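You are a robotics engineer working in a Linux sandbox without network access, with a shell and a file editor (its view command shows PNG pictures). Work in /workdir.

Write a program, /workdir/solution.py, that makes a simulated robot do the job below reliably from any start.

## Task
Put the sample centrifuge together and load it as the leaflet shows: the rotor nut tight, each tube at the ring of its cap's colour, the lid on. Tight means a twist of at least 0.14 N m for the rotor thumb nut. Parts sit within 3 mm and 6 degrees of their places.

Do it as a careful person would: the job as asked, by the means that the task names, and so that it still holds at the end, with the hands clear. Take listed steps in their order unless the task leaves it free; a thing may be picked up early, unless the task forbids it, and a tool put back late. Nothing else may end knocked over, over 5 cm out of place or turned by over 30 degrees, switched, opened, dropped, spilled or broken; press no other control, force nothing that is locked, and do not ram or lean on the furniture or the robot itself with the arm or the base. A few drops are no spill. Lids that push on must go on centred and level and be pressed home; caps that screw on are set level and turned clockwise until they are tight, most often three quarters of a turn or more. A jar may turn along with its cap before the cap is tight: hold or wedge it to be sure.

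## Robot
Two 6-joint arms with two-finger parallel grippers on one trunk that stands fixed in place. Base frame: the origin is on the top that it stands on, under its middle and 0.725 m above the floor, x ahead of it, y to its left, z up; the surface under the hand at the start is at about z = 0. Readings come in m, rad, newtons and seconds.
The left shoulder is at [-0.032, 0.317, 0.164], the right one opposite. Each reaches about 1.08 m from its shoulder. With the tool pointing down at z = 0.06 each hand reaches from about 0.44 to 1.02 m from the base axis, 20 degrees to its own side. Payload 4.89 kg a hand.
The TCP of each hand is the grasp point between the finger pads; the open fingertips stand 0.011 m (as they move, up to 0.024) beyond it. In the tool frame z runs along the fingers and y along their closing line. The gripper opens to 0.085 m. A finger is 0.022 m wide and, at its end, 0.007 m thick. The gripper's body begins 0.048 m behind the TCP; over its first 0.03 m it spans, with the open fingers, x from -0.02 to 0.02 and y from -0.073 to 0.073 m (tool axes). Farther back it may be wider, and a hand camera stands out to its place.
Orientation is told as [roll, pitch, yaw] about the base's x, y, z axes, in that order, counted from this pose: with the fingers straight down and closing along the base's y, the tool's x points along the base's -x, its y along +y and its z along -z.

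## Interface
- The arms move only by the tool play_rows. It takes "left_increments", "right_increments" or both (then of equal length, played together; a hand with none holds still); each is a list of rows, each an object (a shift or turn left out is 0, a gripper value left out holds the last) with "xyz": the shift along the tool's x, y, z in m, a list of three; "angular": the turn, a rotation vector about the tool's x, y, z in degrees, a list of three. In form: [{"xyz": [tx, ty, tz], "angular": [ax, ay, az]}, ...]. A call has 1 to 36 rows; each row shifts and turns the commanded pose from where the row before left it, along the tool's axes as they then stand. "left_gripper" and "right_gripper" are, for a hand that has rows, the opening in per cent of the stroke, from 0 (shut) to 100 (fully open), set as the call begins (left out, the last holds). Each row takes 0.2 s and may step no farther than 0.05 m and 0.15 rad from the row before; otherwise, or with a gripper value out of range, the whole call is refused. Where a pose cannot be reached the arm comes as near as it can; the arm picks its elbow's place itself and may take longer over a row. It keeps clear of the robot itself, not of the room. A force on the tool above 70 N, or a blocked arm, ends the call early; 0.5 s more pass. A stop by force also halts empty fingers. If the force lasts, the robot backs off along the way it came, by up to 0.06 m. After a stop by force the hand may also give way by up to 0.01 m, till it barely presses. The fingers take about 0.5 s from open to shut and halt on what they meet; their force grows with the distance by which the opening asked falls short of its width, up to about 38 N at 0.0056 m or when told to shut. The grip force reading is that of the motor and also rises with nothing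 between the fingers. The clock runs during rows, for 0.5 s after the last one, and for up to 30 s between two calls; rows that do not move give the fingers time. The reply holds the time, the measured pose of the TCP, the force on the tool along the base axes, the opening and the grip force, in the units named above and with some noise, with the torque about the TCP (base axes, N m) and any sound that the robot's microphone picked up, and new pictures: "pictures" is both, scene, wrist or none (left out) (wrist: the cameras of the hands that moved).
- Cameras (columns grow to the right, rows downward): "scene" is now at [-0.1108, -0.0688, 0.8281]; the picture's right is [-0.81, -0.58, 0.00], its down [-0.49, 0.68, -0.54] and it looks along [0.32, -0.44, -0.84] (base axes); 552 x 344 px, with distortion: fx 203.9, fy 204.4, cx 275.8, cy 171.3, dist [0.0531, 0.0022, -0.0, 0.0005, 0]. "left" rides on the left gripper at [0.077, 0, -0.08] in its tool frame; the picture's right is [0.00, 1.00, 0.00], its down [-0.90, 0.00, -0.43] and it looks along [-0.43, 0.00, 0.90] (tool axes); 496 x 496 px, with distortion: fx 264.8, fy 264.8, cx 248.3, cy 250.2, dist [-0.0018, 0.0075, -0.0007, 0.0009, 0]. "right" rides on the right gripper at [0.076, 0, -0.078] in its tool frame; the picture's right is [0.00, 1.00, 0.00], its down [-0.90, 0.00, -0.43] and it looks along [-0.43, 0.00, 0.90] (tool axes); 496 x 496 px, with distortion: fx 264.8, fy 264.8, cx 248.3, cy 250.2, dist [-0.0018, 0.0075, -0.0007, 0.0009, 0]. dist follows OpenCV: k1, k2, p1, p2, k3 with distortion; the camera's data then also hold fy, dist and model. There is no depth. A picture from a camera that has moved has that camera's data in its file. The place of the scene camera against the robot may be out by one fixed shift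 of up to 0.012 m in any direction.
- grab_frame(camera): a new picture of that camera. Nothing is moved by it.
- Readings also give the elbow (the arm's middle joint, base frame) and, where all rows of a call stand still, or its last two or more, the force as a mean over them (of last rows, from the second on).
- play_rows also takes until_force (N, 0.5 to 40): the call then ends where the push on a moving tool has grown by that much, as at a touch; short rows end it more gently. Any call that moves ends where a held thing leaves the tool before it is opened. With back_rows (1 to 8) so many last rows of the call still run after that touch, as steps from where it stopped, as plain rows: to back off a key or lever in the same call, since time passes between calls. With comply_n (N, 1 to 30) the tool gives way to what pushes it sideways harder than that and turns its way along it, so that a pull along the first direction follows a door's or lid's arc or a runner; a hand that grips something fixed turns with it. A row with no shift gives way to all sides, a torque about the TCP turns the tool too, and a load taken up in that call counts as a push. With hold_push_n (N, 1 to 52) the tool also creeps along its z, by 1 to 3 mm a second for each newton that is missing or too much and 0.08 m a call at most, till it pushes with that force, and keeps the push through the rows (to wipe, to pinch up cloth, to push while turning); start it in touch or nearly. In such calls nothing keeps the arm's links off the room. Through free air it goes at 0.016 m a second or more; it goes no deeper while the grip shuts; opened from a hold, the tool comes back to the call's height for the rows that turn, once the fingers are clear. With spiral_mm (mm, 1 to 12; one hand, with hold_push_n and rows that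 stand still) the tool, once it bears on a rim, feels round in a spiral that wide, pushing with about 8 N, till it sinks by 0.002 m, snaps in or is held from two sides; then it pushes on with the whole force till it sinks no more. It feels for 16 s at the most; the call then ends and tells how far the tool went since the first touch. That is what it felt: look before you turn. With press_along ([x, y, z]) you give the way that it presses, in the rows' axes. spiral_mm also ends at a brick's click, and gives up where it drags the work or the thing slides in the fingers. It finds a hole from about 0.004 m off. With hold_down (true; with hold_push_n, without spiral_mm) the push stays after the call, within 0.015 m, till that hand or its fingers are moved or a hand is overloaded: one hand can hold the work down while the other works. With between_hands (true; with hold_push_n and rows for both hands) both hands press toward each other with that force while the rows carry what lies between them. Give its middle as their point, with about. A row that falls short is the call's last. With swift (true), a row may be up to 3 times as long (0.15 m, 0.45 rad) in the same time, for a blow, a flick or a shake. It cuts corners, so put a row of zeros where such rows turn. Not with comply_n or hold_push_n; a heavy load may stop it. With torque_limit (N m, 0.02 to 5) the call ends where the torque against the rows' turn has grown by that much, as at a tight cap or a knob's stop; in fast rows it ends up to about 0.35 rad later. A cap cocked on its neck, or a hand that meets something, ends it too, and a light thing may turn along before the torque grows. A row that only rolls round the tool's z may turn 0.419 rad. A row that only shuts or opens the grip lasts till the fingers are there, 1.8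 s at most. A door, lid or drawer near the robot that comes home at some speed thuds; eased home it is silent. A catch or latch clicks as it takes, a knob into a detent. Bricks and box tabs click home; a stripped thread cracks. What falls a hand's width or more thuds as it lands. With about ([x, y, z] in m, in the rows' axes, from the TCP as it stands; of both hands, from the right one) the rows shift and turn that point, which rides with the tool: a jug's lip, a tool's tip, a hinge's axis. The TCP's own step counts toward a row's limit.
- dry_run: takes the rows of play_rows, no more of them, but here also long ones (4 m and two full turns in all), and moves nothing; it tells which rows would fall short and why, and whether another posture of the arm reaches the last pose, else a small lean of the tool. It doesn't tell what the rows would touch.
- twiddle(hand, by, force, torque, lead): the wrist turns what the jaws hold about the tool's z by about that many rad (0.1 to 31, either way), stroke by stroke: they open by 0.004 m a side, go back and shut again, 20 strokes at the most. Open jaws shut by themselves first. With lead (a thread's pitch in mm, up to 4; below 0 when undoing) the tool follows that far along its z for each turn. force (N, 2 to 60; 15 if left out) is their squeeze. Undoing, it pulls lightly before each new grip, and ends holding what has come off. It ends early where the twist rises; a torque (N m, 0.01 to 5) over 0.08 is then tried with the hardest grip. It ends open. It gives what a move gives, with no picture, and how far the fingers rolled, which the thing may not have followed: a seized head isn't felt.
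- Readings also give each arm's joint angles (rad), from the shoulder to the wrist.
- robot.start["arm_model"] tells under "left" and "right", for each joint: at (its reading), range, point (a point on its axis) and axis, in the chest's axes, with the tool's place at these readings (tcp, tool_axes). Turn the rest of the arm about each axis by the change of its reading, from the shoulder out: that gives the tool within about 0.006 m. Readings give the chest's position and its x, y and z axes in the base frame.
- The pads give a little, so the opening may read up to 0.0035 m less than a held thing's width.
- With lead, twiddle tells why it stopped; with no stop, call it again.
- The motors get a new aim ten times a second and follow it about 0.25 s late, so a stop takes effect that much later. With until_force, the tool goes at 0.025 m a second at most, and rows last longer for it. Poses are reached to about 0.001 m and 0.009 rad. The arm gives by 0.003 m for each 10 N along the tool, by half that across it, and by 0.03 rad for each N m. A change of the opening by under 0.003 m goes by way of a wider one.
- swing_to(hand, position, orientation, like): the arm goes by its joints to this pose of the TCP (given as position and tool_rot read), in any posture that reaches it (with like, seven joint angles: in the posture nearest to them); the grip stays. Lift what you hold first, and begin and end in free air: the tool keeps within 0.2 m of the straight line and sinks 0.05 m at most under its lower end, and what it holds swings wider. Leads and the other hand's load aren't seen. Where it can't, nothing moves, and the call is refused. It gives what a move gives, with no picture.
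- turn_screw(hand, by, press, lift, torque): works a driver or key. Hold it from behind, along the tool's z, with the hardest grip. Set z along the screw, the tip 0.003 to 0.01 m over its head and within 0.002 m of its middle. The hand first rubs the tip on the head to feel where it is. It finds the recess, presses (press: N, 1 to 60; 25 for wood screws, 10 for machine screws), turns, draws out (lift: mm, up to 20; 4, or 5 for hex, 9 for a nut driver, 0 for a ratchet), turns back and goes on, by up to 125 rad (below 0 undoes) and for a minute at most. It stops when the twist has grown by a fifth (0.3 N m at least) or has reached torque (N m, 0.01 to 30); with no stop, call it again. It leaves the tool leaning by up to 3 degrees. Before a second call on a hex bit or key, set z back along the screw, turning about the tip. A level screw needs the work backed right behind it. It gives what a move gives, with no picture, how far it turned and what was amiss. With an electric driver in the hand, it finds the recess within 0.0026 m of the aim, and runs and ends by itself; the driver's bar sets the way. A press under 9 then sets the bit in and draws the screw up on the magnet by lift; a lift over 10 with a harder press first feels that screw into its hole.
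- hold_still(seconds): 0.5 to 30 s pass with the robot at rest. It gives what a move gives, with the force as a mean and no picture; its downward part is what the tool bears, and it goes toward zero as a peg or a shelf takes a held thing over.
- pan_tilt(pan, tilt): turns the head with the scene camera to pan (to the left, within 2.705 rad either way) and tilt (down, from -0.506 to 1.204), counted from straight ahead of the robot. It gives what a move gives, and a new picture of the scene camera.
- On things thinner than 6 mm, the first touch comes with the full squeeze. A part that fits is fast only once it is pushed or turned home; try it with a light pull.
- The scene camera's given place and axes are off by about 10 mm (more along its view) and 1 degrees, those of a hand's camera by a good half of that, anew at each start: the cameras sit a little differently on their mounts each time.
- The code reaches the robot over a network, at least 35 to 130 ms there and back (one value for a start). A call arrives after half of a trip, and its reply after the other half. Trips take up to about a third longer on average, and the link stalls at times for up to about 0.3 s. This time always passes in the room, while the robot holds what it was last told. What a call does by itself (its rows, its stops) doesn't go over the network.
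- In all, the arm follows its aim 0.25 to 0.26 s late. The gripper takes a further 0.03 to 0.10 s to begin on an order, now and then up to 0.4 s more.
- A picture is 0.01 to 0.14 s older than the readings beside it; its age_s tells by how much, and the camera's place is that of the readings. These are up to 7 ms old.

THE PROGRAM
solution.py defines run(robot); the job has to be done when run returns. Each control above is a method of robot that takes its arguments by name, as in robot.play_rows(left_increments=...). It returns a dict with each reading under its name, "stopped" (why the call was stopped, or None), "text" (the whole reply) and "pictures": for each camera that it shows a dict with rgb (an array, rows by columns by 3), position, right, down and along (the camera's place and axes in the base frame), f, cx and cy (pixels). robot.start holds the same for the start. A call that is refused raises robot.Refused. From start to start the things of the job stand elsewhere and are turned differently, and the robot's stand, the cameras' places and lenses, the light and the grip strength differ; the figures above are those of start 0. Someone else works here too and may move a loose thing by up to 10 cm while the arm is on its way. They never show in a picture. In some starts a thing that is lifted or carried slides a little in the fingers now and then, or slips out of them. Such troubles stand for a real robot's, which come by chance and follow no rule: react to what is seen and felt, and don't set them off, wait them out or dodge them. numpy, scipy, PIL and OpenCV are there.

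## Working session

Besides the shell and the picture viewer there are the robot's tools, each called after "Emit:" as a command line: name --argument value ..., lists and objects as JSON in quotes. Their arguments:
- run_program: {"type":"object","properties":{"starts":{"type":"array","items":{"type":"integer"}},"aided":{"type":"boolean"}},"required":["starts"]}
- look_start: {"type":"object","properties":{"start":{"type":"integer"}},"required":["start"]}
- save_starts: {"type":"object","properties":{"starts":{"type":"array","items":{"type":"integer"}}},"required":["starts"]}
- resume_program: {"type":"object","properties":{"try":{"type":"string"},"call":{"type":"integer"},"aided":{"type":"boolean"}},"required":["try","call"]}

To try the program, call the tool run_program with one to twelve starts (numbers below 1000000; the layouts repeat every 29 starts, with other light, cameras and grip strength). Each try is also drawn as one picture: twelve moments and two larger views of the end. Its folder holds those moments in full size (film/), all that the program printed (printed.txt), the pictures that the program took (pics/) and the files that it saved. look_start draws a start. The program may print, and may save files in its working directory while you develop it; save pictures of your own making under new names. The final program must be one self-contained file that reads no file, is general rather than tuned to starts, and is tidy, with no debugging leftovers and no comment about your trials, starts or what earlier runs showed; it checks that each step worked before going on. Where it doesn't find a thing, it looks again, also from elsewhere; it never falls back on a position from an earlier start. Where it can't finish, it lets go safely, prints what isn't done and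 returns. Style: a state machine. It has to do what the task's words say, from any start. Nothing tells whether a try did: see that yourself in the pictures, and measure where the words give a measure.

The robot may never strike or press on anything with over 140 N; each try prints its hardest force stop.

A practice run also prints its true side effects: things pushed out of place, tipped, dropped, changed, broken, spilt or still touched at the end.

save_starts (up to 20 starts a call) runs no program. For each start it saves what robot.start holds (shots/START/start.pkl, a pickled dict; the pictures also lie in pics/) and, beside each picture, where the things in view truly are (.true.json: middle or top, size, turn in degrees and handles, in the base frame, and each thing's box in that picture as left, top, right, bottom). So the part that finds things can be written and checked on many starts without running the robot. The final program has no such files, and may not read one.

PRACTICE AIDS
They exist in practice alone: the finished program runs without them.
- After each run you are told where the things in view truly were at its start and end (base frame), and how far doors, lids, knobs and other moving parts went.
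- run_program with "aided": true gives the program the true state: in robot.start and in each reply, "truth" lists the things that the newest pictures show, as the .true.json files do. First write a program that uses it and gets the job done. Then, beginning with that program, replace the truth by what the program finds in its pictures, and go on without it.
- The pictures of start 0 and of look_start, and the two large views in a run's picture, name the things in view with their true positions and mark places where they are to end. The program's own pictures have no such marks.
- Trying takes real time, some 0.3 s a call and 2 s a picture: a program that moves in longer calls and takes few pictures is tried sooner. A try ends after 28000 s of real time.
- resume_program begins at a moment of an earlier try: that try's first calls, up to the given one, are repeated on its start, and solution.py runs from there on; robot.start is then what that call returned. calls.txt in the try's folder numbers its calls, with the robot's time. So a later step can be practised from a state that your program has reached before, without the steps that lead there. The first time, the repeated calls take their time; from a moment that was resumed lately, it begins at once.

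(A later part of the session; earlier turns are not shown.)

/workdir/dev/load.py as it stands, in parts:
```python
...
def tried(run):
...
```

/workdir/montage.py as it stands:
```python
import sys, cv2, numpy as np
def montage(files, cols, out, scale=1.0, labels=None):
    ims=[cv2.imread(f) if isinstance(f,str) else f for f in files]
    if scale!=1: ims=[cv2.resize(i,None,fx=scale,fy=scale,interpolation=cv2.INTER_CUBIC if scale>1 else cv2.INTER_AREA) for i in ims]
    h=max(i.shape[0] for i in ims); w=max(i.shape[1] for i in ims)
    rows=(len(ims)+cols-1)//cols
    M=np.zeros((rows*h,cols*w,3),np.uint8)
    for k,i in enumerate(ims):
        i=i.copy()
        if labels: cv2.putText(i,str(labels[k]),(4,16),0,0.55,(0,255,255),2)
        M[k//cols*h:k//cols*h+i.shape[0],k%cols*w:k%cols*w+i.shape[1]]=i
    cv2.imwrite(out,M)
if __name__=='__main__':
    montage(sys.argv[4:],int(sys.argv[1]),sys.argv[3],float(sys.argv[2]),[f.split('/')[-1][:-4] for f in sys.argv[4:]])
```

```bash
cd /workdir; grep -n -B3 -A12 'DROPPED' runs/041_start122/log.txt | tail -30 | cut -c1-260;  echo; grep -A3 '^GRIP' runs/041_start122/log.txt | tail -60 | cut -c1-330
```

```text
64:  DROPPED at Pose(p=array([ 0.4625, -0.0794,  0.138 ]), yaw=2.714166042375897, pitch=np.float64(0.35))
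65-  TROUBLE practice drop
66-RECOVER [bucket 2] #52 t=583 cpu=40
67-    #53 r 3 {'right_gripper': 56.47058823529411} p[ 0.4635 -0.0789  0.1372] r[0.    0.346 2.718] w0.0487 F[0.2, 0.0, 0.0] e[ 1.   0.5 -0.8] 
68-    #54 r 7  p[ 0.464  -0.0783  0.2133] r[0.    0.346 2.718] w0.0487 F[0.2, 0.2, 0.1] e[ 0.5  0.6 -0.2] 
69-SEARCH [bucket 2] #54 t=587 cpu=40
70-    #56 r 8 {'right_gripper': 99.99999999999999} p[ 0.4214 -0.1999  0.2895] r[-0.002  0.246 -3.134] w0.0853 F[0.7, -1.0, 0.2] e[ 1.4  0.1 -0.5] 
71-    #58 r 24  p[ 0.4684 -0.3108  0.3596] r[0.002 0.002 0.269] w0.0853 F[0.4, -0.6, -0.1] e[ 2.7  0.5 -0.4] 
72-    #60 l 22 {'left_gripper': 99.99999999999999} p[ 0.3205 -0.1003  0.2894] r[0.004 0.251 3.14 ] w0.0852 F[-0.3, 0.4, 0.3] e[ 0.5 -0.3 -0.6] 
73-    #62 r 4  p[ 0.468  -0.3111  0.4992] r[0.004 0.002 0.269] w0.0853 F[0.5, -0.2, 0.1] e[ 2.3  0.2 -0.8] 
74-    #64 l 8 {'left_gripper': 99.99999999999999} p[ 0.3192 -0.2996  0.2887] r[0.004 0.251 3.14 ] w0.0852 F[0.4, -0.7, 0.9] e[-0.8  0.4 -1.3] 
75-    #66 l 36 {'left_gripper': 99.99999999999999} p[0.3133 0.0796 0.2891] r[0.005 0.255 1.316] w0.0852 F[0.4, -0.5, 0.6] e[ 1.7 -0.3 -0.8] 
76-    #67 l 4 {'left_gripper': 99.99999999999999} p[0.322  0.0993 0.2891] r[0.    0.253 1.566] w0.0852 F[-0.5, -0.3, 0.4] e[ 2.  -0.7 -0.9] 
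--
150-    #123 r 6  p[ 0.4929 -0.0611  0.0979] r[ 0.002  0.253 -0.916] w0.0221 F[0.6, -0.6, 0.0] e[-0.9  0.6  0.4] 
151-    #125 r 8  p[ 0.4951 -0.0628  0.1393] r[ 0.003 -0.351 -1.105] w0.0221 F[-0.3, 0.0, -1.3] e[-0.9  0.4  1.3] 
152-    #126 r 8 {'right_gripper': 70.58823529411764} p[ 0.4951 -0.0628  0.1392] r[ 0.003 -0.351 -1.103] w0.0604 F[1.1, 0.6, -0.3] e[-0.9  0.4  1.2] 
153:  DROPPED at Pose(p=array([ 0.496 , -0.0632,  0.138 ]), yaw=-1.1045906350533778, pitch=np.float64(-0.35))
154-  TROUBLE practice drop
155-RECOVER [bucket 3] #126 t=808 cpu=102
156-    #127 r 3 {'right_gripper': 56.47058823529411} p[ 0.4951 -0.0628  0.1392] r[ 0.003 -0.351 -1.103] w0.0484 F[0.0, -0.1, -0.2] e[-0.9  0.4  1.2] 
157-    #128 r 7  p[ 0.4943 -0.0617  0.2147] r[ 0.003 -0.351 -1.105] w0.0484 F[0.0, 0.4, -0.5] e[-0.8  1.1  1.2] 
158-SEARCH [bucket 3] #128 t=811 cpu=102
159-    #130 r 36 {'right_gripper': 99.99999999999999} p[ 0.4177 -0.1991  0.2913] r[ 0.005  0.256 -3.14 ] w0.0851 F[0.3, -0.3, 0.1] e[-2.3  0.9  1.3] 
160-    #131 r 1 {'right_gripper': 99.99999999999999} p[ 0.4177 -0.199   0.2912] r[ 0.003  0.255 -3.142] w0.0851 F[-0.4, -0.3, -0.1] e[-2.3  1.   1.2] 
161-    #133 r 24  p[ 0.4624 -0.3104  0.5018] r[-0.007 -0.005  0.26 ] w0.0851 F[-0.3, -0.4, 0.4] e[-3.3  0.9  1.8] 
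162-    #135 l 20 {'left_gripper': 99.99999999999999} p[ 0.3197 -0.3003  0.2869] r[-0.003  0.255  3.133] w0.0854 F[-0.1, -0.5, -0.6] e[-0.3 -0.3 -3.1] 
163-  cands [(0.4457, -0.1401, -2.1, 0.87)]
164-CHOOSE [bucket 3] #135 t=838 cpu=116
165-  plan 22.78 right [ 0.4457 -0.1401]  -0.53 0.09 False

--
GRIP [bucket 3] #119 t=790 cpu=102
    #120 r 14 {'until_force': 5} p[ 0.493  -0.0615  0.0351] r[ 0.     0.253 -0.916] w0.0387 F[0.4, -0.2, 0.4] e[-0.8  0.2  1.5] 
    #121 r 3 {'until_force': 5} p[ 0.4942 -0.0616  0.0277] r[ 0.002  0.253 -0.916] w0.0387 F[-1.1, -0.3, 1.0] e[-0.3  0.3  1.1] 
    #122 r 4 {'right_gripper': 0.0} p[ 0.4943 -0.0616  0.0277] r[ 0.002  0.253 -0.916] w0.0221 F[1.2, 0.4, 0.8] e[-0.2  0.3  1.1] 
--
GRIP [bucket 3] #139 t=853 cpu=121
    #140 r 14 {'until_force': 5} p[ 0.4469 -0.1405  0.0558] r[-0.003  0.085 -0.566] w0.0732 F[0.1, -0.6, 1.0] e[-0.9  0.1 22.7] stopped in row 10 (right hand): the force on the tool changed by as much as was asked; the commanded pose now lies on the row's line, as far along as the tool got
    #141 r 2  p[ 0.4459 -0.1409  0.0971] r[ 0.007  0.089 -0.574] w0.0732 F[-0.3, -0.1, 0.2] e[-0.5 -0.5  0.1] 
  TROUBLE the fingers met something on their way to the bucket
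--
GRIP [bucket 3] #146 t=872 cpu=126
    #147 l 14 {'until_force': 5} p[ 0.4469 -0.1405  0.0643] r[0.    0.253 0.983] w0.0384 F[0.4, 0.3, 0.4] e[ 3.  -2.  28.8] stopped in row 9 (left hand): the force on the tool changed by as much as was asked; the commanded pose now lies on the row's line, as far along as the tool got
    #148 l 2  p[ 0.4449 -0.1399  0.0968] r[0.005 0.258 0.985] w0.0384 F[-0.4, 1.0, 0.2] e[-0.4  0.1 -0.7] 
  TROUBLE the fingers met something on their way to the bucket
--
GRIP [bucket 3] #153 t=891 cpu=131
    #154 r 14 {'until_force': 5} p[ 0.4459 -0.1402  0.065 ] r[0.    0.257 0.986] w0.0386 F[0.8, 0.4, 0.4] e[ 0.4 -0.3 30.8] stopped in row 9 (right hand): the force on the tool changed by as much as was asked; the commanded pose now lies on the row's line, as far along as the tool got
    #155 r 2  p[ 0.4442 -0.1404  0.0979] r[0.    0.264 0.986] w0.0386 F[-0.7, 0.1, -0.6] e[-1.  -0.3  0.4] 
  TROUBLE the fingers met something on their way to the bucket
--
GRIP [bucket 3] #160 t=908 cpu=136
    #161 l 14 {'until_force': 5} p[ 0.4454 -0.1405  0.0649] r[-0.002 -0.26  -2.152] w0.0384 F[0.8, 0.3, 0.9] e[-0.5  0.2 30.6] stopped in row 9 (left hand): the force on the tool changed by as much as was asked; the commanded pose now lies on the row's line, as far along as the tool got
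    #162 l 2  p[ 0.4449 -0.1398  0.0979] r[ 0.002 -0.26  -2.161] w0.0384 F[-0.2, 0.4, -0.5] e[-0.3  0.   0.4] 
  TROUBLE the fingers met something on their way to the bucket
--
GRIP [bucket 3] #167 t=928 cpu=142
    #168 r 14 {'until_force': 5} p[ 0.4445 -0.1403  0.0649] r[-0.005 -0.264 -2.152] w0.0386 F[1.3, -0.4, 1.1] e[-2.1 -0.6 30.7] stopped in row 9 (right hand): the force on the tool changed by as much as was asked; the commanded pose now lies on the row's line, as far along as the tool got
    #169 r 2  p[ 0.4444 -0.1394  0.0976] r[ 0.005 -0.257 -2.154] w0.0386 F[-0.4, -0.3, 0.1] e[-1.   0.7  0.1] 
  TROUBLE the fingers met something on their way to the bucket
--
GRIP [bucket 3] #174 t=948 cpu=146
    #175 l 14 {'until_force': 5} p[ 0.4465 -0.1388  0.0664] r[-0.009  0.523  0.976] w0.0384 F[-0.1, 0.3, 0.8] e[ 0.6 -1.9 32.4] stopped in row 9 (left hand): the force on the tool changed by as much as was asked; the commanded pose now lies on the row's line, as far along as the tool got
    #176 l 2  p[ 0.4466 -0.138   0.098 ] r[0.    0.518 0.991] w0.0384 F[0.0, 0.2, 0.6] e[ 0.1 -0.2  0.1] 
  TROUBLE the fingers met something on their way to the bucket
--
GRIP [bucket 3] #179 t=963 cpu=151
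    #180 l 14 {'until_force': 5} p[ 0.4452 -0.14    0.0561] r[-0.003  0.093 -0.574] w0.0733 F[0.7, 0.3, 1.2] e[-0.6  0.4 22.5] stopped in row 10 (left hand): the force on the tool changed by as much as was asked; the commanded pose now lies on the row's line, as far along as the tool got
    #181 l 2  p[ 0.4461 -0.1411  0.0969] r[ 0.     0.091 -0.574] w0.0733 F[-0.5, -0.4, 1.0] e[-0.2 -0.5 -0.1] 
  TROUBLE the fingers met something on their way to the bucket
--
GRIP [bucket 3] #186 t=982 cpu=156
    #187 r 14 {'until_force': 5} p[ 0.4464 -0.1369  0.0658] r[-0.003  0.516  0.998] w0.0386 F[0.1, -0.2, 0.5] e[-0.2  1.6 31.6] stopped in row 9 (right hand): the force on the tool changed by as much as was asked; the commanded pose now lies on the row's line, as far along as the tool got
    #188 r 2  p[ 0.4456 -0.1385  0.0977] r[0.004 0.52  0.995] w0.0386 F[-0.3, 0.2, -0.2] e[-0.9 -0.6 -0.2] 
  TROUBLE the fingers met something on their way to the bucket
--
GRIP [bucket 3] #191 t=996 cpu=161
    #192 r 14 {'until_force': 5} p[ 0.446  -0.1408  0.0554] r[ 0.004 -0.173  2.564] w0.0735 F[-0.2, 0.7, 2.3] e[-1.4 -0.  21.3] stopped in row 11 (right hand): the force on the tool changed by as much as was asked; the commanded pose now lies on the row's line, as far along as the tool got
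    #193 r 2  p[ 0.4454 -0.1419  0.0978] r[-0.004 -0.168  2.564] w0.0735 F[-0.8, 0.2, -0.6] e[-1.  -0.9  0.8] 
  TROUBLE the fingers met something on their way to the bucket
--
GRIP [bucket 3] #198 t=1015 cpu=165
    #199 l 14 {'until_force': 5} p[ 0.4467 -0.1391  0.0653] r[-0.007 -0.438 -2.149] w0.0384 F[-0.7, -0.2, -0.3] e[ 1.   0.6 29.8] stopped in row 9 (left hand): the force on the tool changed by as much as was asked; the commanded pose now lies on the row's line, as far along as the tool got
    #200 l 2  p[ 0.4451 -0.1382  0.0985] r[ 0.005 -0.44  -2.161] w0.0384 F[-0.2, -0.3, 0.4] e[-0.7  0.6  0.6] 
  TROUBLE the fingers met something on their way to the bucket
--
GRIP [bucket 3] #205 t=1035 cpu=170
    #206 r 14 {'until_force': 5} p[ 0.446  -0.139   0.0658] r[-0.002 -0.437 -2.162] w0.0382 F[1.2, 0.7, -0.4] e[-0.6 -1.2 30.8] stopped in row 8 (right hand): the force on the tool changed by as much as was asked; the commanded pose now lies on the row's line, as far along as the tool got
    #207 r 2  p[ 0.4451 -0.1391  0.0986] r[-0.002 -0.436 -2.154] w0.0382 F[-0.8, 0.4, -0.7] e[-0.8 -0.1  0.7] 
  TROUBLE the fingers met something on their way to the bucket
```

```bash
cd /workdir; cat src/ca_parts.py; cat dev/show.py; ls runs/041_start122; ls runs/041_start122/pics | tail -20
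```

```text
# ---------------------------------------------------------------- the parts

TOP, FOOT, HOLE, NEAR, FAR = range(5)   # a circle is the rim of a top, foot or hole, or shows toward or off the camera
RING_PITCH = 0.047              # distance of the rotor's rings from its axis
RING_ANGLES = np.radians([90, 270, 30, 210, 150, 330])      # from the slot, in opposite pairs
COLOURS = ("red", "yellow", "blue")
ROTOR_TOP = 0.111               # z of the rings, once the rotor is on
NUT_TIGHT = 0.138               # z of the nut's underside, once it is screwed down
BENCH = (-0.1, 0.72)            # the range of x that the bench covers
HUES = {"red": (0.0, 0.25), "yellow": (0.85, 0.3), "green": (2.3, 0.35), "blue": (3.9, 0.3)}


@dataclass(frozen=True, eq=False)
class Kind:
    """A sort of part. Heights count from its underside."""
    name: str
    count: int
    radius: float
    height: float
    marks: tuple                # circles to find it by: radius, height, weight
    circles: tuple              # edges to measure it by: radius, height, side
    flanks: tuple = ()          # more of them, along its sides: radius, lower and upper height
    collar: float = 0.0         # height at which a wider top begins, which may hide what is under it
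    profile: tuple = ()         # of a part that can fall over: its circles and flanks as they show from the side
    lies: tuple = ()            # of such a part when it lies: z of the middle of its underside, and its axis's lean
    width: float = 0.0          # between the fingers
    hold: float = 0.0           # height of the middle of the grip
    bite: float = 0.0           # how far the fingertips reach past that
    floor: float = -1.0         # height of what the fingertips must stay above
    stands: float = 0.0         # z of the underside at the start
    enters: float = 0.0         # z of the underside where it first meets its seat
    sits: float = 0.0           # z of the underside when it is home


BASE = Kind("base", 1, 0.089, 0.103,
            marks=((0.0781, 0.103, 0.35), (0.0835, 0.103, 0.35), (0.0199, 0.049, 0.3)),
            circles=((0.0779, 0.1032, TOP), (0.0832, 0.1032, TOP), (0.0198, 0.0488, TOP)))
ROTOR = Kind("rotor", 1, 0.066, 0.026,
             marks=((0.066, 0.005, 1.0),),
             circles=((0.0659, 0.0079, FAR), (0.0661, 0.0008, NEAR)),
             width=0.034, hold=0.018, bite=0.0085, floor=0.008, enters=0.154, sits=0.103)
WASHER = Kind("washer", 1, 0.016, 0.009,
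              marks=((0.016, 0.009, 0.55), (0.0044, 0.009, 0.45)),
              circles=((0.0161, 0.0088, TOP), (0.0044, 0.0089, TOP), (0.016, -0.0003, NEAR)),
              width=0.0315, hold=0.005, bite=0.004, floor=0.0, enters=0.154, sits=0.129)
NUT = Kind("nut", 1, 0.016, 0.016,
           marks=((0.0155, 0.016, 0.55), (0.0042, 0.016, 0.45)),
           circles=((0.016, 0.015, FAR), (0.0043, 0.016, TOP), (0.016, 0.0057, NEAR)),
           width=0.032, hold=0.01, bite=0.007, floor=0.0, enters=0.154, sits=0.146)
BUCKET = Kind("bucket", 6, 0.0142, 0.063,
              marks=((0.014, 0.0635, 0.5), (0.0097, 0.0635, 0.5)),
              circles=((0.0139, 0.0633, TOP), (0.0098, 0.0634, HOLE), (0.011, 0.004, NEAR)),
              flanks=((0.011, 0.005, 0.048),), collar=0.053,
              profile=(((0.0139, 0.0633, TOP), (0.0098, 0.0634, HOLE), (0.0139, 0.053, NEAR),
                      (0.011, 0.0042, NEAR), (0.0072, 0.0, FOOT)),
                       ((0.011, 0.005, 0.048), (0.0139, 0.055, 0.0615))),
              lies=(0.0108, 1.515),
              width=0.028, hold=0.058, bite=0.009, enters=0.111, sits=0.0575)
TUBE = Kind("tube", 6, 0.01, 0.1,
            marks=((0.01, 0.1, 1.0),),
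            circles=((0.0099, 0.0997, TOP), (0.01, 0.0845, NEAR), (0.0063, 0.007, NEAR)),
            flanks=((0.008, 0.035, 0.072),), collar=0.0845,
            profile=(((0.0099, 0.0997, TOP), (0.01, 0.0845, NEAR)), ((0.008, 0.018, 0.078), (0.01, 0.087, 0.098))),
            lies=(0.0078, 1.545),
            width=0.0204, hold=0.092, bite=0.012, stands=0.006, enters=0.1205, sits=0.062)
LID = Kind("lid", 1, 0.089, 0.1,
           marks=((0.0865, 0.004, 0.4), (0.0868, 0.0735, 0.25), (0.0136, 0.1003, 0.35)),
           circles=((0.0884, 0.001, NEAR), (0.0836, 0.0077, NEAR), (0.0836, 0.001, FAR), (0.0883, 0.0077, FAR),
                    (0.0863, 0.0739, FAR), (0.0138, 0.0997, FAR)),
           width=0.028, hold=0.088, bite=0.011, floor=0.074, enters=0.103, sits=0.095)
KINDS = (BASE, ROTOR, WASHER, NUT, BUCKET, TUBE, LID)


def ring_middles():
    return np.array([point(RING_PITCH * heading(angle), 0.008) for angle in RING_ANGLES])


def circle(radius, z, count=24):
    angles = (np.arange(count) + 0.5) * 2 * math.pi / count
    return np.column_stack([radius * np.cos(angles), radius * np.sin(angles), np.full(count, z)])


def outline(kind, eye):
    """Points and tangents of a part's edges, as they show to an eye given in the part's frame."""
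    points, tangents = [], []
    off_axis = math.hypot(eye[0], eye[1])
    circles, flanks = kind.circles, kind.flanks
    if kind.profile and eye[2] - kind.height < 0.45 * off_axis:
        circles, flanks = kind.profile
    for radius, z, side in circles:
        outward = circle(1.0, 0.0, 60 if radius > 0.05 else 28 if radius > 0.005 else 16)
        rim = radius * outward + z * UP
        facing = ((eye - rim) * outward).sum(1) / np.linalg.norm(eye - rim, axis=1)
        from_above = np.full(len(rim), eye[2] - z > 0.2 * off_axis)
        shown = {TOP: from_above | (facing > 0.1), FOOT: (z - eye[2] > 0.2 * off_axis) | (facing > 0.1),
                 HOLE: from_above, NEAR: facing > 0.1, FAR: facing < 0.0}[side]
        points.append(rim[shown])
        tangents.append(np.cross(UP, outward[shown]))
    for (radius, low, high), side in itertools.product(flanks if off_axis > 0.02 else (), (1, -1)):
        foot = radius * heading(bearing(eye) + side * math.acos(radius / off_axis))
        points.append(foot + np.outer(np.linspace(low, high, 2 + int((high - low) / 0.0053)), UP))
        tangents += [UP] * len(points[-1])
    if kind is ROTOR:
        points += [middle + circle(0.018, 0.0) for middle in ring_middles()]
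        tangents += [np.cross(UP, circle(1.0, 0.0))] * len(RING_ANGLES)
    if kind is BASE:
        for quarter, (tang, length) in enumerate([(0.0086, 0.003), (0.0055, 0.0062)] * 2):
            out, along = heading(quarter * math.pi / 2), heading((quarter + 1) * math.pi / 2)
            points += [tang * out + step * along + 0.127 * UP for step in np.linspace(-length, length, 8)]
            points += [0.095 * out + side * step * along + 0.047 * UP
                       for step in np.linspace(0.068, 0.086, 5) for side in (1, -1)]
            tangents += [along] * 18
    points, tangents = np.vstack(points), np.vstack(tangents)
    if kind.collar and eye[2] > kind.height:
        at_collar = points + (eye - points) * (kind.collar - points[:, 2:]) / (eye[2] - points[:, 2:])
        shown = (points[:, 2] >= kind.collar) | (np.hypot(at_collar[:, 0], at_collar[:, 1]) > kind.radius)
        return points[shown], tangents[shown]
    return points, tangents


def lying_place(kind, xy, yaw):
    """The place of a part that lies with its middle at this point and its top toward this bearing."""
    z, lean = kind.lies
    axes = Rotation.from_euler("ZY", [yaw, lean]).as_matrix()
    return Place(point(np.subtract(xy[:2], kind.height / 2 * axes[:2, 2]), z), axes)


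def reversed_place(kind, place):
    return lying_place(kind, place.at(kind.height / 2 * UP), bearing(-place.axes[:, 2]))


def at_rest(kind, place):
    """The nearest place in which a part stands or lies on the bench."""
    if place.axes[2, 2] < 0.5:
        return lying_place(kind, place.at(kind.height / 2 * UP), bearing(place.axes[:, 2]))
    return Place.upright(place.origin, kind.stands, place.yaw)


def balls_of(kind, place):
    """Balls that hold a part."""
    size = min(kind.radius + 0.002, 0.022)
    rim = circle(max(kind.radius - size, 0.0), 0.0, 12 if kind.radius > size else 1)
    end = min(size, kind.height / 2) if kind.radius > size else 0.4 * min(size, kind.height)
    levels = np.linspace(end, kind.height - end, math.ceil(kind.height / (1.5 * size)))
    middles = place.at(np.vstack([rim + level * UP for level in levels]))
    return np.column_stack([middles, np.full(len(middles), size)])
from load import *
run=sys.argv[1]; ns=[int(a) for a in sys.argv[3:]]; cols=int(sys.argv[2])
vs={v.m['n']:v for v in tried(run)}
ims=[]
for n in ns:
    im=bgr(vs[n]).copy(); cv2.putText(im,f"{n} {vs[n].m['state']} {vs[n].m['step']}",(5,20),0,0.6,(0,255,255),2); ims.append(im)
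while len(ims)%cols: ims.append(np.zeros_like(ims[0]))
cv2.imwrite('/workdir/m.png',np.vstack([np.hstack(ims[i:i+cols]) for i in range(0,len(ims),cols)]))
calls.txt
film
film.png
log.txt
pics
printed.txt
snaps.pkl
solution.py
views.pkl
296_right.json
296_right.png
304_left.json
304_left.png
311_right.json
311_right.png
318_left.json
318_left.png
324_left.json
324_left.png
331_right.json
331_right.png
336_right.json
336_right.png
344_left.json
344_left.png
351_right.json
351_right.png
358_left.json
358_left.png
```

```bash
cd /workdir/dev; python3 - <<'E'
from load import *
for run in ('041_start122','043_start123'):
    print(run,[(v.m['n'],v.m['state']) for v in tried(run)][-30:])
E
python3 show.py 041_start122 3 135 139 146 153 179 191; cp ../m.png ../m2.png;  python3 show.py 043_start123 3 134 141 149 156 170 188
```

```text
041_start122 [(35, 'carry'), (41, 'check'), (45, 'approach'), (56, 'search'), (60, 'search'), (64, 'search'), (67, 'search'), (70, 'search'), (72, 'approach'), (78, 'set_down'), (84, 'approach'), (93, 'set_down'), (101, 'approach'), (109, 'carry'), (115, 'check'), (119, 'approach'), (131, 'search'), (135, 'search'), (139, 'approach'), (146, 'approach'), (153, 'approach'), (160, 'approach'), (167, 'approach'), (174, 'approach'), (179, 'approach'), (186, 'approach'), (191, 'approach'), (198, 'approach'), (205, 'approach'), (212, 'approach')]
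043_start123 [(2, 'approach'), (13, 'search'), (15, 'search'), (20, 'approach'), (28, 'carry'), (34, 'check'), (38, 'approach'), (49, 'search'), (53, 'search'), (55, 'approach'), (62, 'approach'), (70, 'set_down'), (78, 'approach'), (84, 'set_down'), (92, 'approach'), (98, 'carry'), (107, 'check'), (109, 'approach'), (116, 'approach'), (121, 'approach'), (128, 'approach'), (134, 'approach'), (141, 'approach'), (149, 'approach'), (156, 'approach'), (163, 'approach'), (170, 'approach'), (176, 'approach'), (183, 'approach'), (188, 'approach')]
```

View /workdir/m2.png

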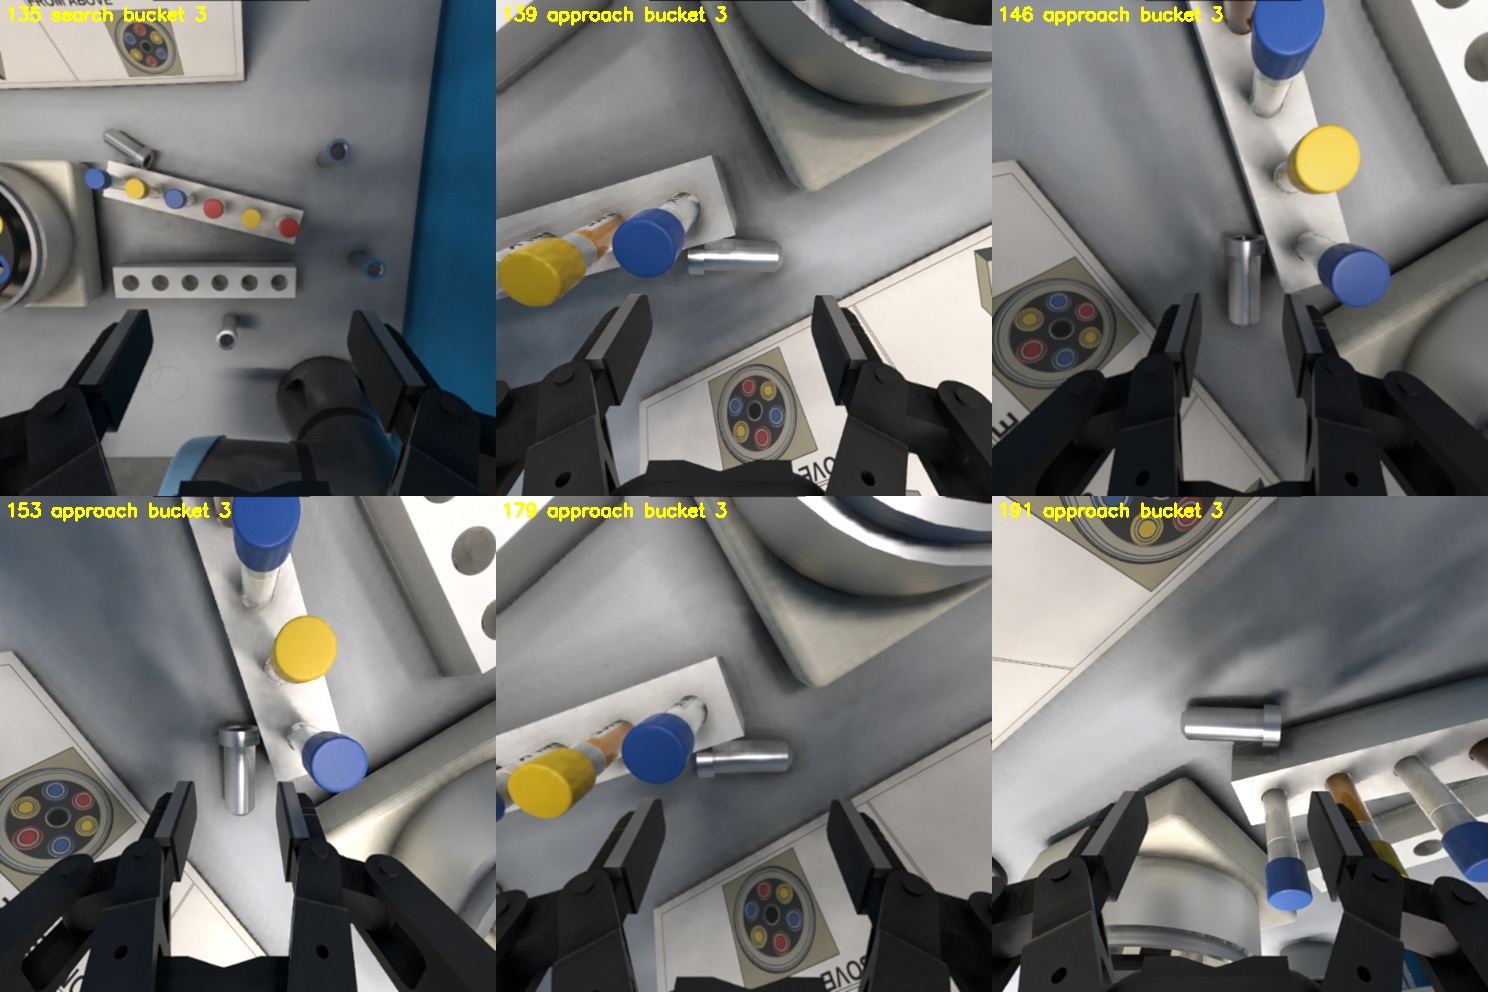

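View /workdir/m.png

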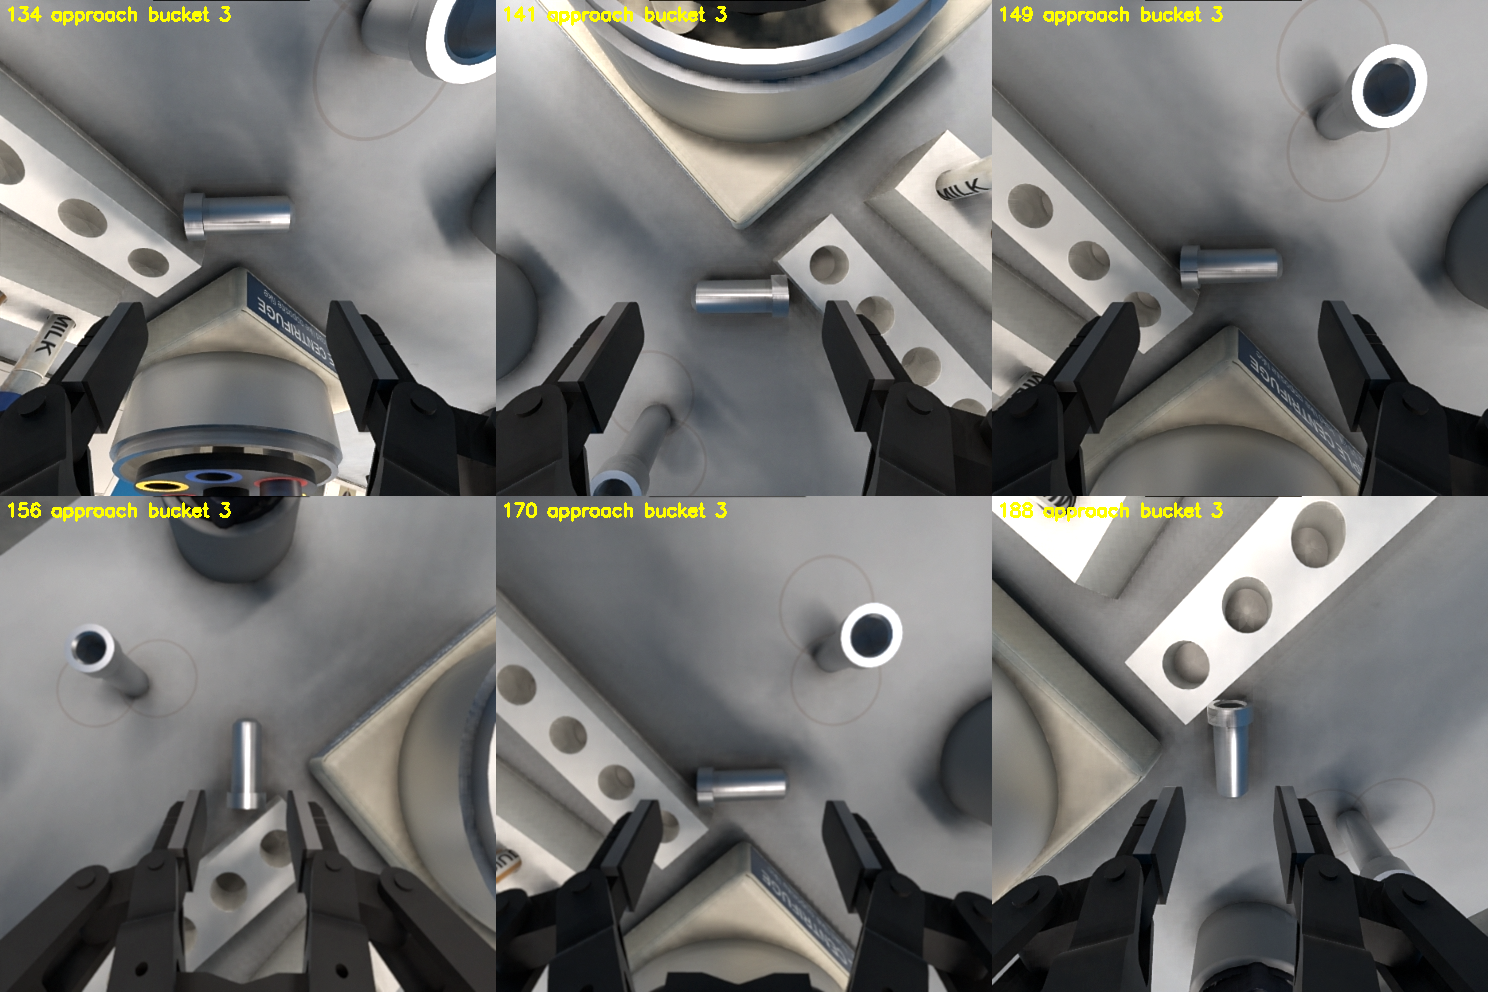

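```bash
cd /workdir; cat src/f_scout.py
```

```text
# ---------------------------------------------------------------- searching the bench

LENS_AXIS = np.array([-0.43, 0.0, 0.9026])
LENS_DOWN = np.array([-0.9026, 0.0, -0.43])


def aimed_at(target, distance, yaw, pitch, aside=0.0):
    """The tool pose whose camera has the target in the middle of its picture, or aside of it and a little higher."""
    pose = Pose(np.asarray(target, float), yaw, pitch)
    ray = LENS_AXIS + (0, aside, 0) - 0.6 * abs(aside) * LENS_DOWN
    return pose.shifted(-pose.axes @ (LENS + distance * ray / np.linalg.norm(ray)))


def eye_of(pose):
    return pose.p + pose.axes @ LENS


class Scout:
    """Looks for parts, each time from the camera pose that shows most of what is still unknown."""
    XS, YS = np.arange(-0.06, 0.66, 0.003), np.arange(-1.2, 0.75, 0.003)

    def __init__(self, rig):
        self.rig, self.room = rig, rig.room
        self.hands = list(HANDS)        # those whose cameras can be trusted
        self.views = []
        self.bare = np.zeros((len(self.XS), len(self.YS)), np.float32)
        self.unnoted = []
        self.cells = grid(np.arange(0.0, 0.61, 0.02), np.arange(-1.2, 0.73, 0.02), 0.02).reshape(-1, 3)
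        self.posts = []
        for hand, x, y, yaw in itertools.product(HANDS, (0.12, 0.22, 0.32, 0.42), np.arange(-1.0, 0.65, 0.1),
                                                 np.radians(np.arange(-180, 180, 45))):
            pose = Pose(np.array([x, y, 0.29]), yaw, 0.25)
            if rig.arms[hand].body(pose):
                self.posts.append((hand, pose, self.sight(pose, self.cells)))

    @staticmethod
    def sight(pose, points):
        """How well each point shows from this pose, from 0 to 1, if nothing is in between."""
        local = (points - pose.p) @ pose.axes - LENS
        depth = np.maximum(local @ LENS_AXIS, 1e-3)
        across, down = np.abs(local[:, 1]) / depth, local @ LENS_DOWN / depth
        framed = (across < 0.82) & (down > -0.82) & ((down < 0.08) | (down < 0.5) & (across < 0.24))
        return (framed * np.clip((0.58 - np.linalg.norm(local, axis=1)) / 0.2, 0, 0.8)).astype(np.float32)

    def interest(self, xy, radius):
        """Weights of the bench's cells: 1 round this point, and less farther off."""
        distance = np.linalg.norm(self.cells[:, :2] - xy, axis=1)
        return np.where(distance < radius, 1.0, 0.2 * (radius / np.maximum(distance, radius)) ** 2)

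    def next_view(self, unseen, doubts, views):
        """Take the most telling picture and lower the weights in unseen by what it showed.

        A doubtful thing counts where the pose shows it from another side than the views did.
        """
        rig, room = self.rig, self.room
        unseen[self.cells[:, 1] < room.wall + 0.02] = 0
        tops = np.array([thing.place.at(thing.kind.height * UP) for thing in doubts]).reshape(-1, 3)
        eyes = [np.array([view.eye for view in views if view.shows(top[None])]).reshape(-1, 3) for top in tops]
        tall = [(*thing.xy, 0.05, 0.09) for thing in (room.base, *room.things) if thing and thing.kind.radius > 0.08]

        def gain(pose, sight, screens=NO_BALLS):
            eye = eye_of(pose)
            fresh = [not (np.linalg.norm(earlier - eye, axis=1) < 0.13).any() for earlier in eyes]
            return float(sight @ unseen + 40 * (self.sight(pose, tops) * ~hidden(eye, tops, screens)) @ fresh)

        choices = []
        for hand, pose, sight in sorted(self.posts, key=lambda post: -gain(*post[1:])):
            if len(choices) < 40 and hand in self.hands and rig.gap(hand, pose) > 0.025:
                screens = rig.screens(hand, pose)
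                sight = sight * ~hidden(eye_of(pose), self.cells, np.vstack([screens, *tall]))
                choices.append((gain(pose, sight, screens), hand, pose, sight))
        for _, hand, pose, sight in sorted(choices, key=lambda choice: -choice[0])[:8]:
            try:
                view = rig.look_from(hand, pose, STROKE)
            except NoWay:
                continue
            unseen *= 1 - sight
            return self.note(view)
        raise Trouble("no viewpoint can be reached")

    def search(self, wanted, unseen, limit, views=(), accept=lambda thing: True, finders=(find,)):
        """Take up to limit pictures, till the wanted number of each kind is sure. Returns the best finds."""
        def sighting(view, kind):
            return view, [thing for finder in finders for thing in finder(view, kind)]

        views = [view for view in views if view.hand in self.hands]
        sightings = {kind: [sighting(view, kind) for view in views] for kind in wanted}
        for taken in itertools.count():
            found = [thing for kind, count in wanted.items()
                     for thing in list(filter(accept, fuse(sightings[kind], kind)))[:count]]
            doubts = [thing for thing in found if not thing.sure]
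            if taken == limit or len(found) - len(doubts) == sum(wanted.values()):
                return found
            views.append(self.next_view(unseen, doubts, views))
            for kind in wanted:
                sightings[kind].append(sighting(views[-1], kind))

    def poses_round(self, hand, target, framings, pitches):
        """For each framing (least distance, aside) a pose that shows the target, from sides as unlike as may be."""
        rig, arm, chosen = self.rig, self.rig.arms[hand], []
        rim = target + circle(0.07, 0.0, 6)
        posts = np.vstack([Room.POLE, *(each.column for each in rig.arms.values())])

        def novelty(yaw, pitch):
            return min((math.hypot(wrap(yaw - other.yaw), 2 * (pitch - other.pitch)) for other in chosen), default=1)

        for least, aside in framings:
            choices = []
            for yaw, pitch in itertools.product(np.radians(np.arange(-180, 180, 20)), pitches):
                for farther in (0.0, 0.03, 0.06, 0.1, 0.14):
                    pose = aimed_at(target, least + farther, yaw, pitch, aside)
                    if rig.gap(hand, pose) > 0.022 and not hidden(
                            eye_of(pose), rim, np.vstack([arm.body(pose).shoulder, posts])).any():
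                        choices.append((novelty(yaw, pitch) * (1 - 4 * farther), pose))
                        break
            chosen += [max(choices, key=lambda choice: choice[0])[1]] if choices else []
        return sorted(chosen, key=lambda pose: arm.body(pose).roll)

    def views_round(self, hand, target, framings, pitches):
        views = []
        for pose in self.poses_round(hand, target, framings, pitches):
            try:
                views.append(self.note(self.rig.look_from(hand, pose, STROKE)))
            except NoWay:
                continue
        return views

    def calibrate(self, hand, rotor):
        """Find how the hand's camera sits on its mount, from pictures of the rotor. Returns whether it worked."""
        framings = ((0.2, 0.0), (0.2, 0.0), (0.24, 0.45), (0.24, -0.45), (0.4, 0.4), (0.4, -0.4))
        views = self.views_round(hand, rotor.at(0.008 * UP), framings, (0.55, 0.2, -0.2))
        mount = mount_from(views, rotor)
        if mount is None:
            return False
        self.rig.mounts[hand] = mount
        for view in self.views:
            if view.hand == hand:
                view.remount(mount)
        return True

    def views_over(self, hand, target, afresh):
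        """Pictures of something on the centrifuge: from where the hand is, or afresh from other sides."""
        views = self.views_round(hand, target, [(0.17, 0.0)] * 2, (0.3, 0.0)) if afresh else []
        return views or [self.rig.look(hand, STROKE)]

    def close_views(self, target, distance, pitches):
        """Pictures of a point from two sides, by the hand that is best placed for it."""
        for hand in sorted(self.hands, key=lambda hand: abs(apart(self.rig.arms[hand].foot, target) - 0.55)):
            views = self.views_round(hand, target, [(distance, 0.0)] * 2, pitches)
            if views:
                return views
        raise NoWay("no viewpoint can be reached")

    def spindle(self):
        """The centrifuge's place, its x along the tang, from pictures taken straight over it."""
        guess = self.room.base.place
        views = self.close_views(guess.at(0.11 * UP), 0.19, (0.445,))
        middle = fit(views, BASE, guess, (0.003, 0.003, 0.001, 0, 0, 0), reaches=(7, 4, 2.5)).place.origin
        fits = [fit(views, BASE, Place.upright(middle, middle[2], yaw), (0.001, 0.001, 0.001, 0, 0, 0.1))
                for yaw in np.radians(np.arange(0, 180, 6))]
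        best = max(fits, key=lambda each: each.match)
        if best.match < 0.5:
            raise Trouble("the spindle is not where it seemed to be")
        return best.place

    def confirm(self, thing):
        """The place of a doubtful thing, if close pictures from two sides agree on it."""
        views = self.close_views(thing.place.at(thing.kind.hold * UP), 0.18, (0.445, 0.2, 0.0))
        fits = sorted((remeasured(view, thing) for view in views), key=lambda each: -each.match)
        agreed = apart(fits[0].place.origin, fits[-1].place.origin) < 0.003
        return fits[0].place if agreed and fits[0].match > 0.55 and fits[-1].match > 0.42 else None

    def spot(self, view, thing):
        """Where a close picture shows this thing: at its mapped place, or else at one near it that is not mapped."""
        finds = [each for each in (find_lying if thing.lying else find)(view, thing.kind, thing.xy, 0.13)
                 if each.colour == thing.colour and self.room.vacant(each.xy, thing)]
        near = [each for each in finds if apart(each.xy, thing.xy) < 0.012]
        seen = max((remeasured(view, each) for each in (thing, *near[:1])), key=lambda each: each.match)
        if seen.match > (0.42 if near else 0.5):
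            return seen.place
        moved = (remeasured(view, each) for each in finds if each.score > 0.45)
        return next((seen.place for seen in moved if seen.match > 0.55), None)

    def odds(self, view, cells):
        """How likely a fallen part shows at these cells: most where the bench was bare, never behind the centrifuge."""
        behind = hidden(view.eye, cells.reshape(-1, 3), np.array([[*self.room.base.xy, 0.06, 0.1]]))
        bare = cv2.blur(np.float32(self.clearance(cells) > 0), (15, 15))
        return np.clip(2 * bare, 0.5, 1) * ~behind.reshape(bare.shape)

    def note(self, view):
        self.views.append(view)
        self.unnoted.append(view)
        return view

    def clearance(self, points):
        """How far round each point the bench is bare, in the picture that shows most of it so.

        The bench is what is plain and grey, and all of a piece over a wide area.
        """
        while self.unnoted:
            view, cells = self.unnoted.pop(), grid(self.XS, self.YS, 0.0)
            if view.hand in self.hands:
                rgb, seen = view.colours(cells)
                plain = seen & (view.roughness(cells) < 0.09) & (chroma(rgb)[1] < 0.3) & (rgb.mean(-1) > 0.25)
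                plain &= np.linalg.norm(cells - view.eye, axis=2) < 0.6
                free = 0.003 * distance_transform_edt(np.pad(plain, 1))[1:-1, 1:-1]
                pieces, _ = label(free > 0.005)
                bench = (np.bincount(pieces.ravel()) > 0.012 / 0.003 ** 2)[pieces] & (pieces > 0)
                self.bare = np.maximum(self.bare, free * maximum_filter(bench, 3))
        rows, columns = (np.searchsorted(axis[:-1], points[..., i]) for i, axis in enumerate((self.XS, self.YS)))
        return self.bare[rows, columns]
```

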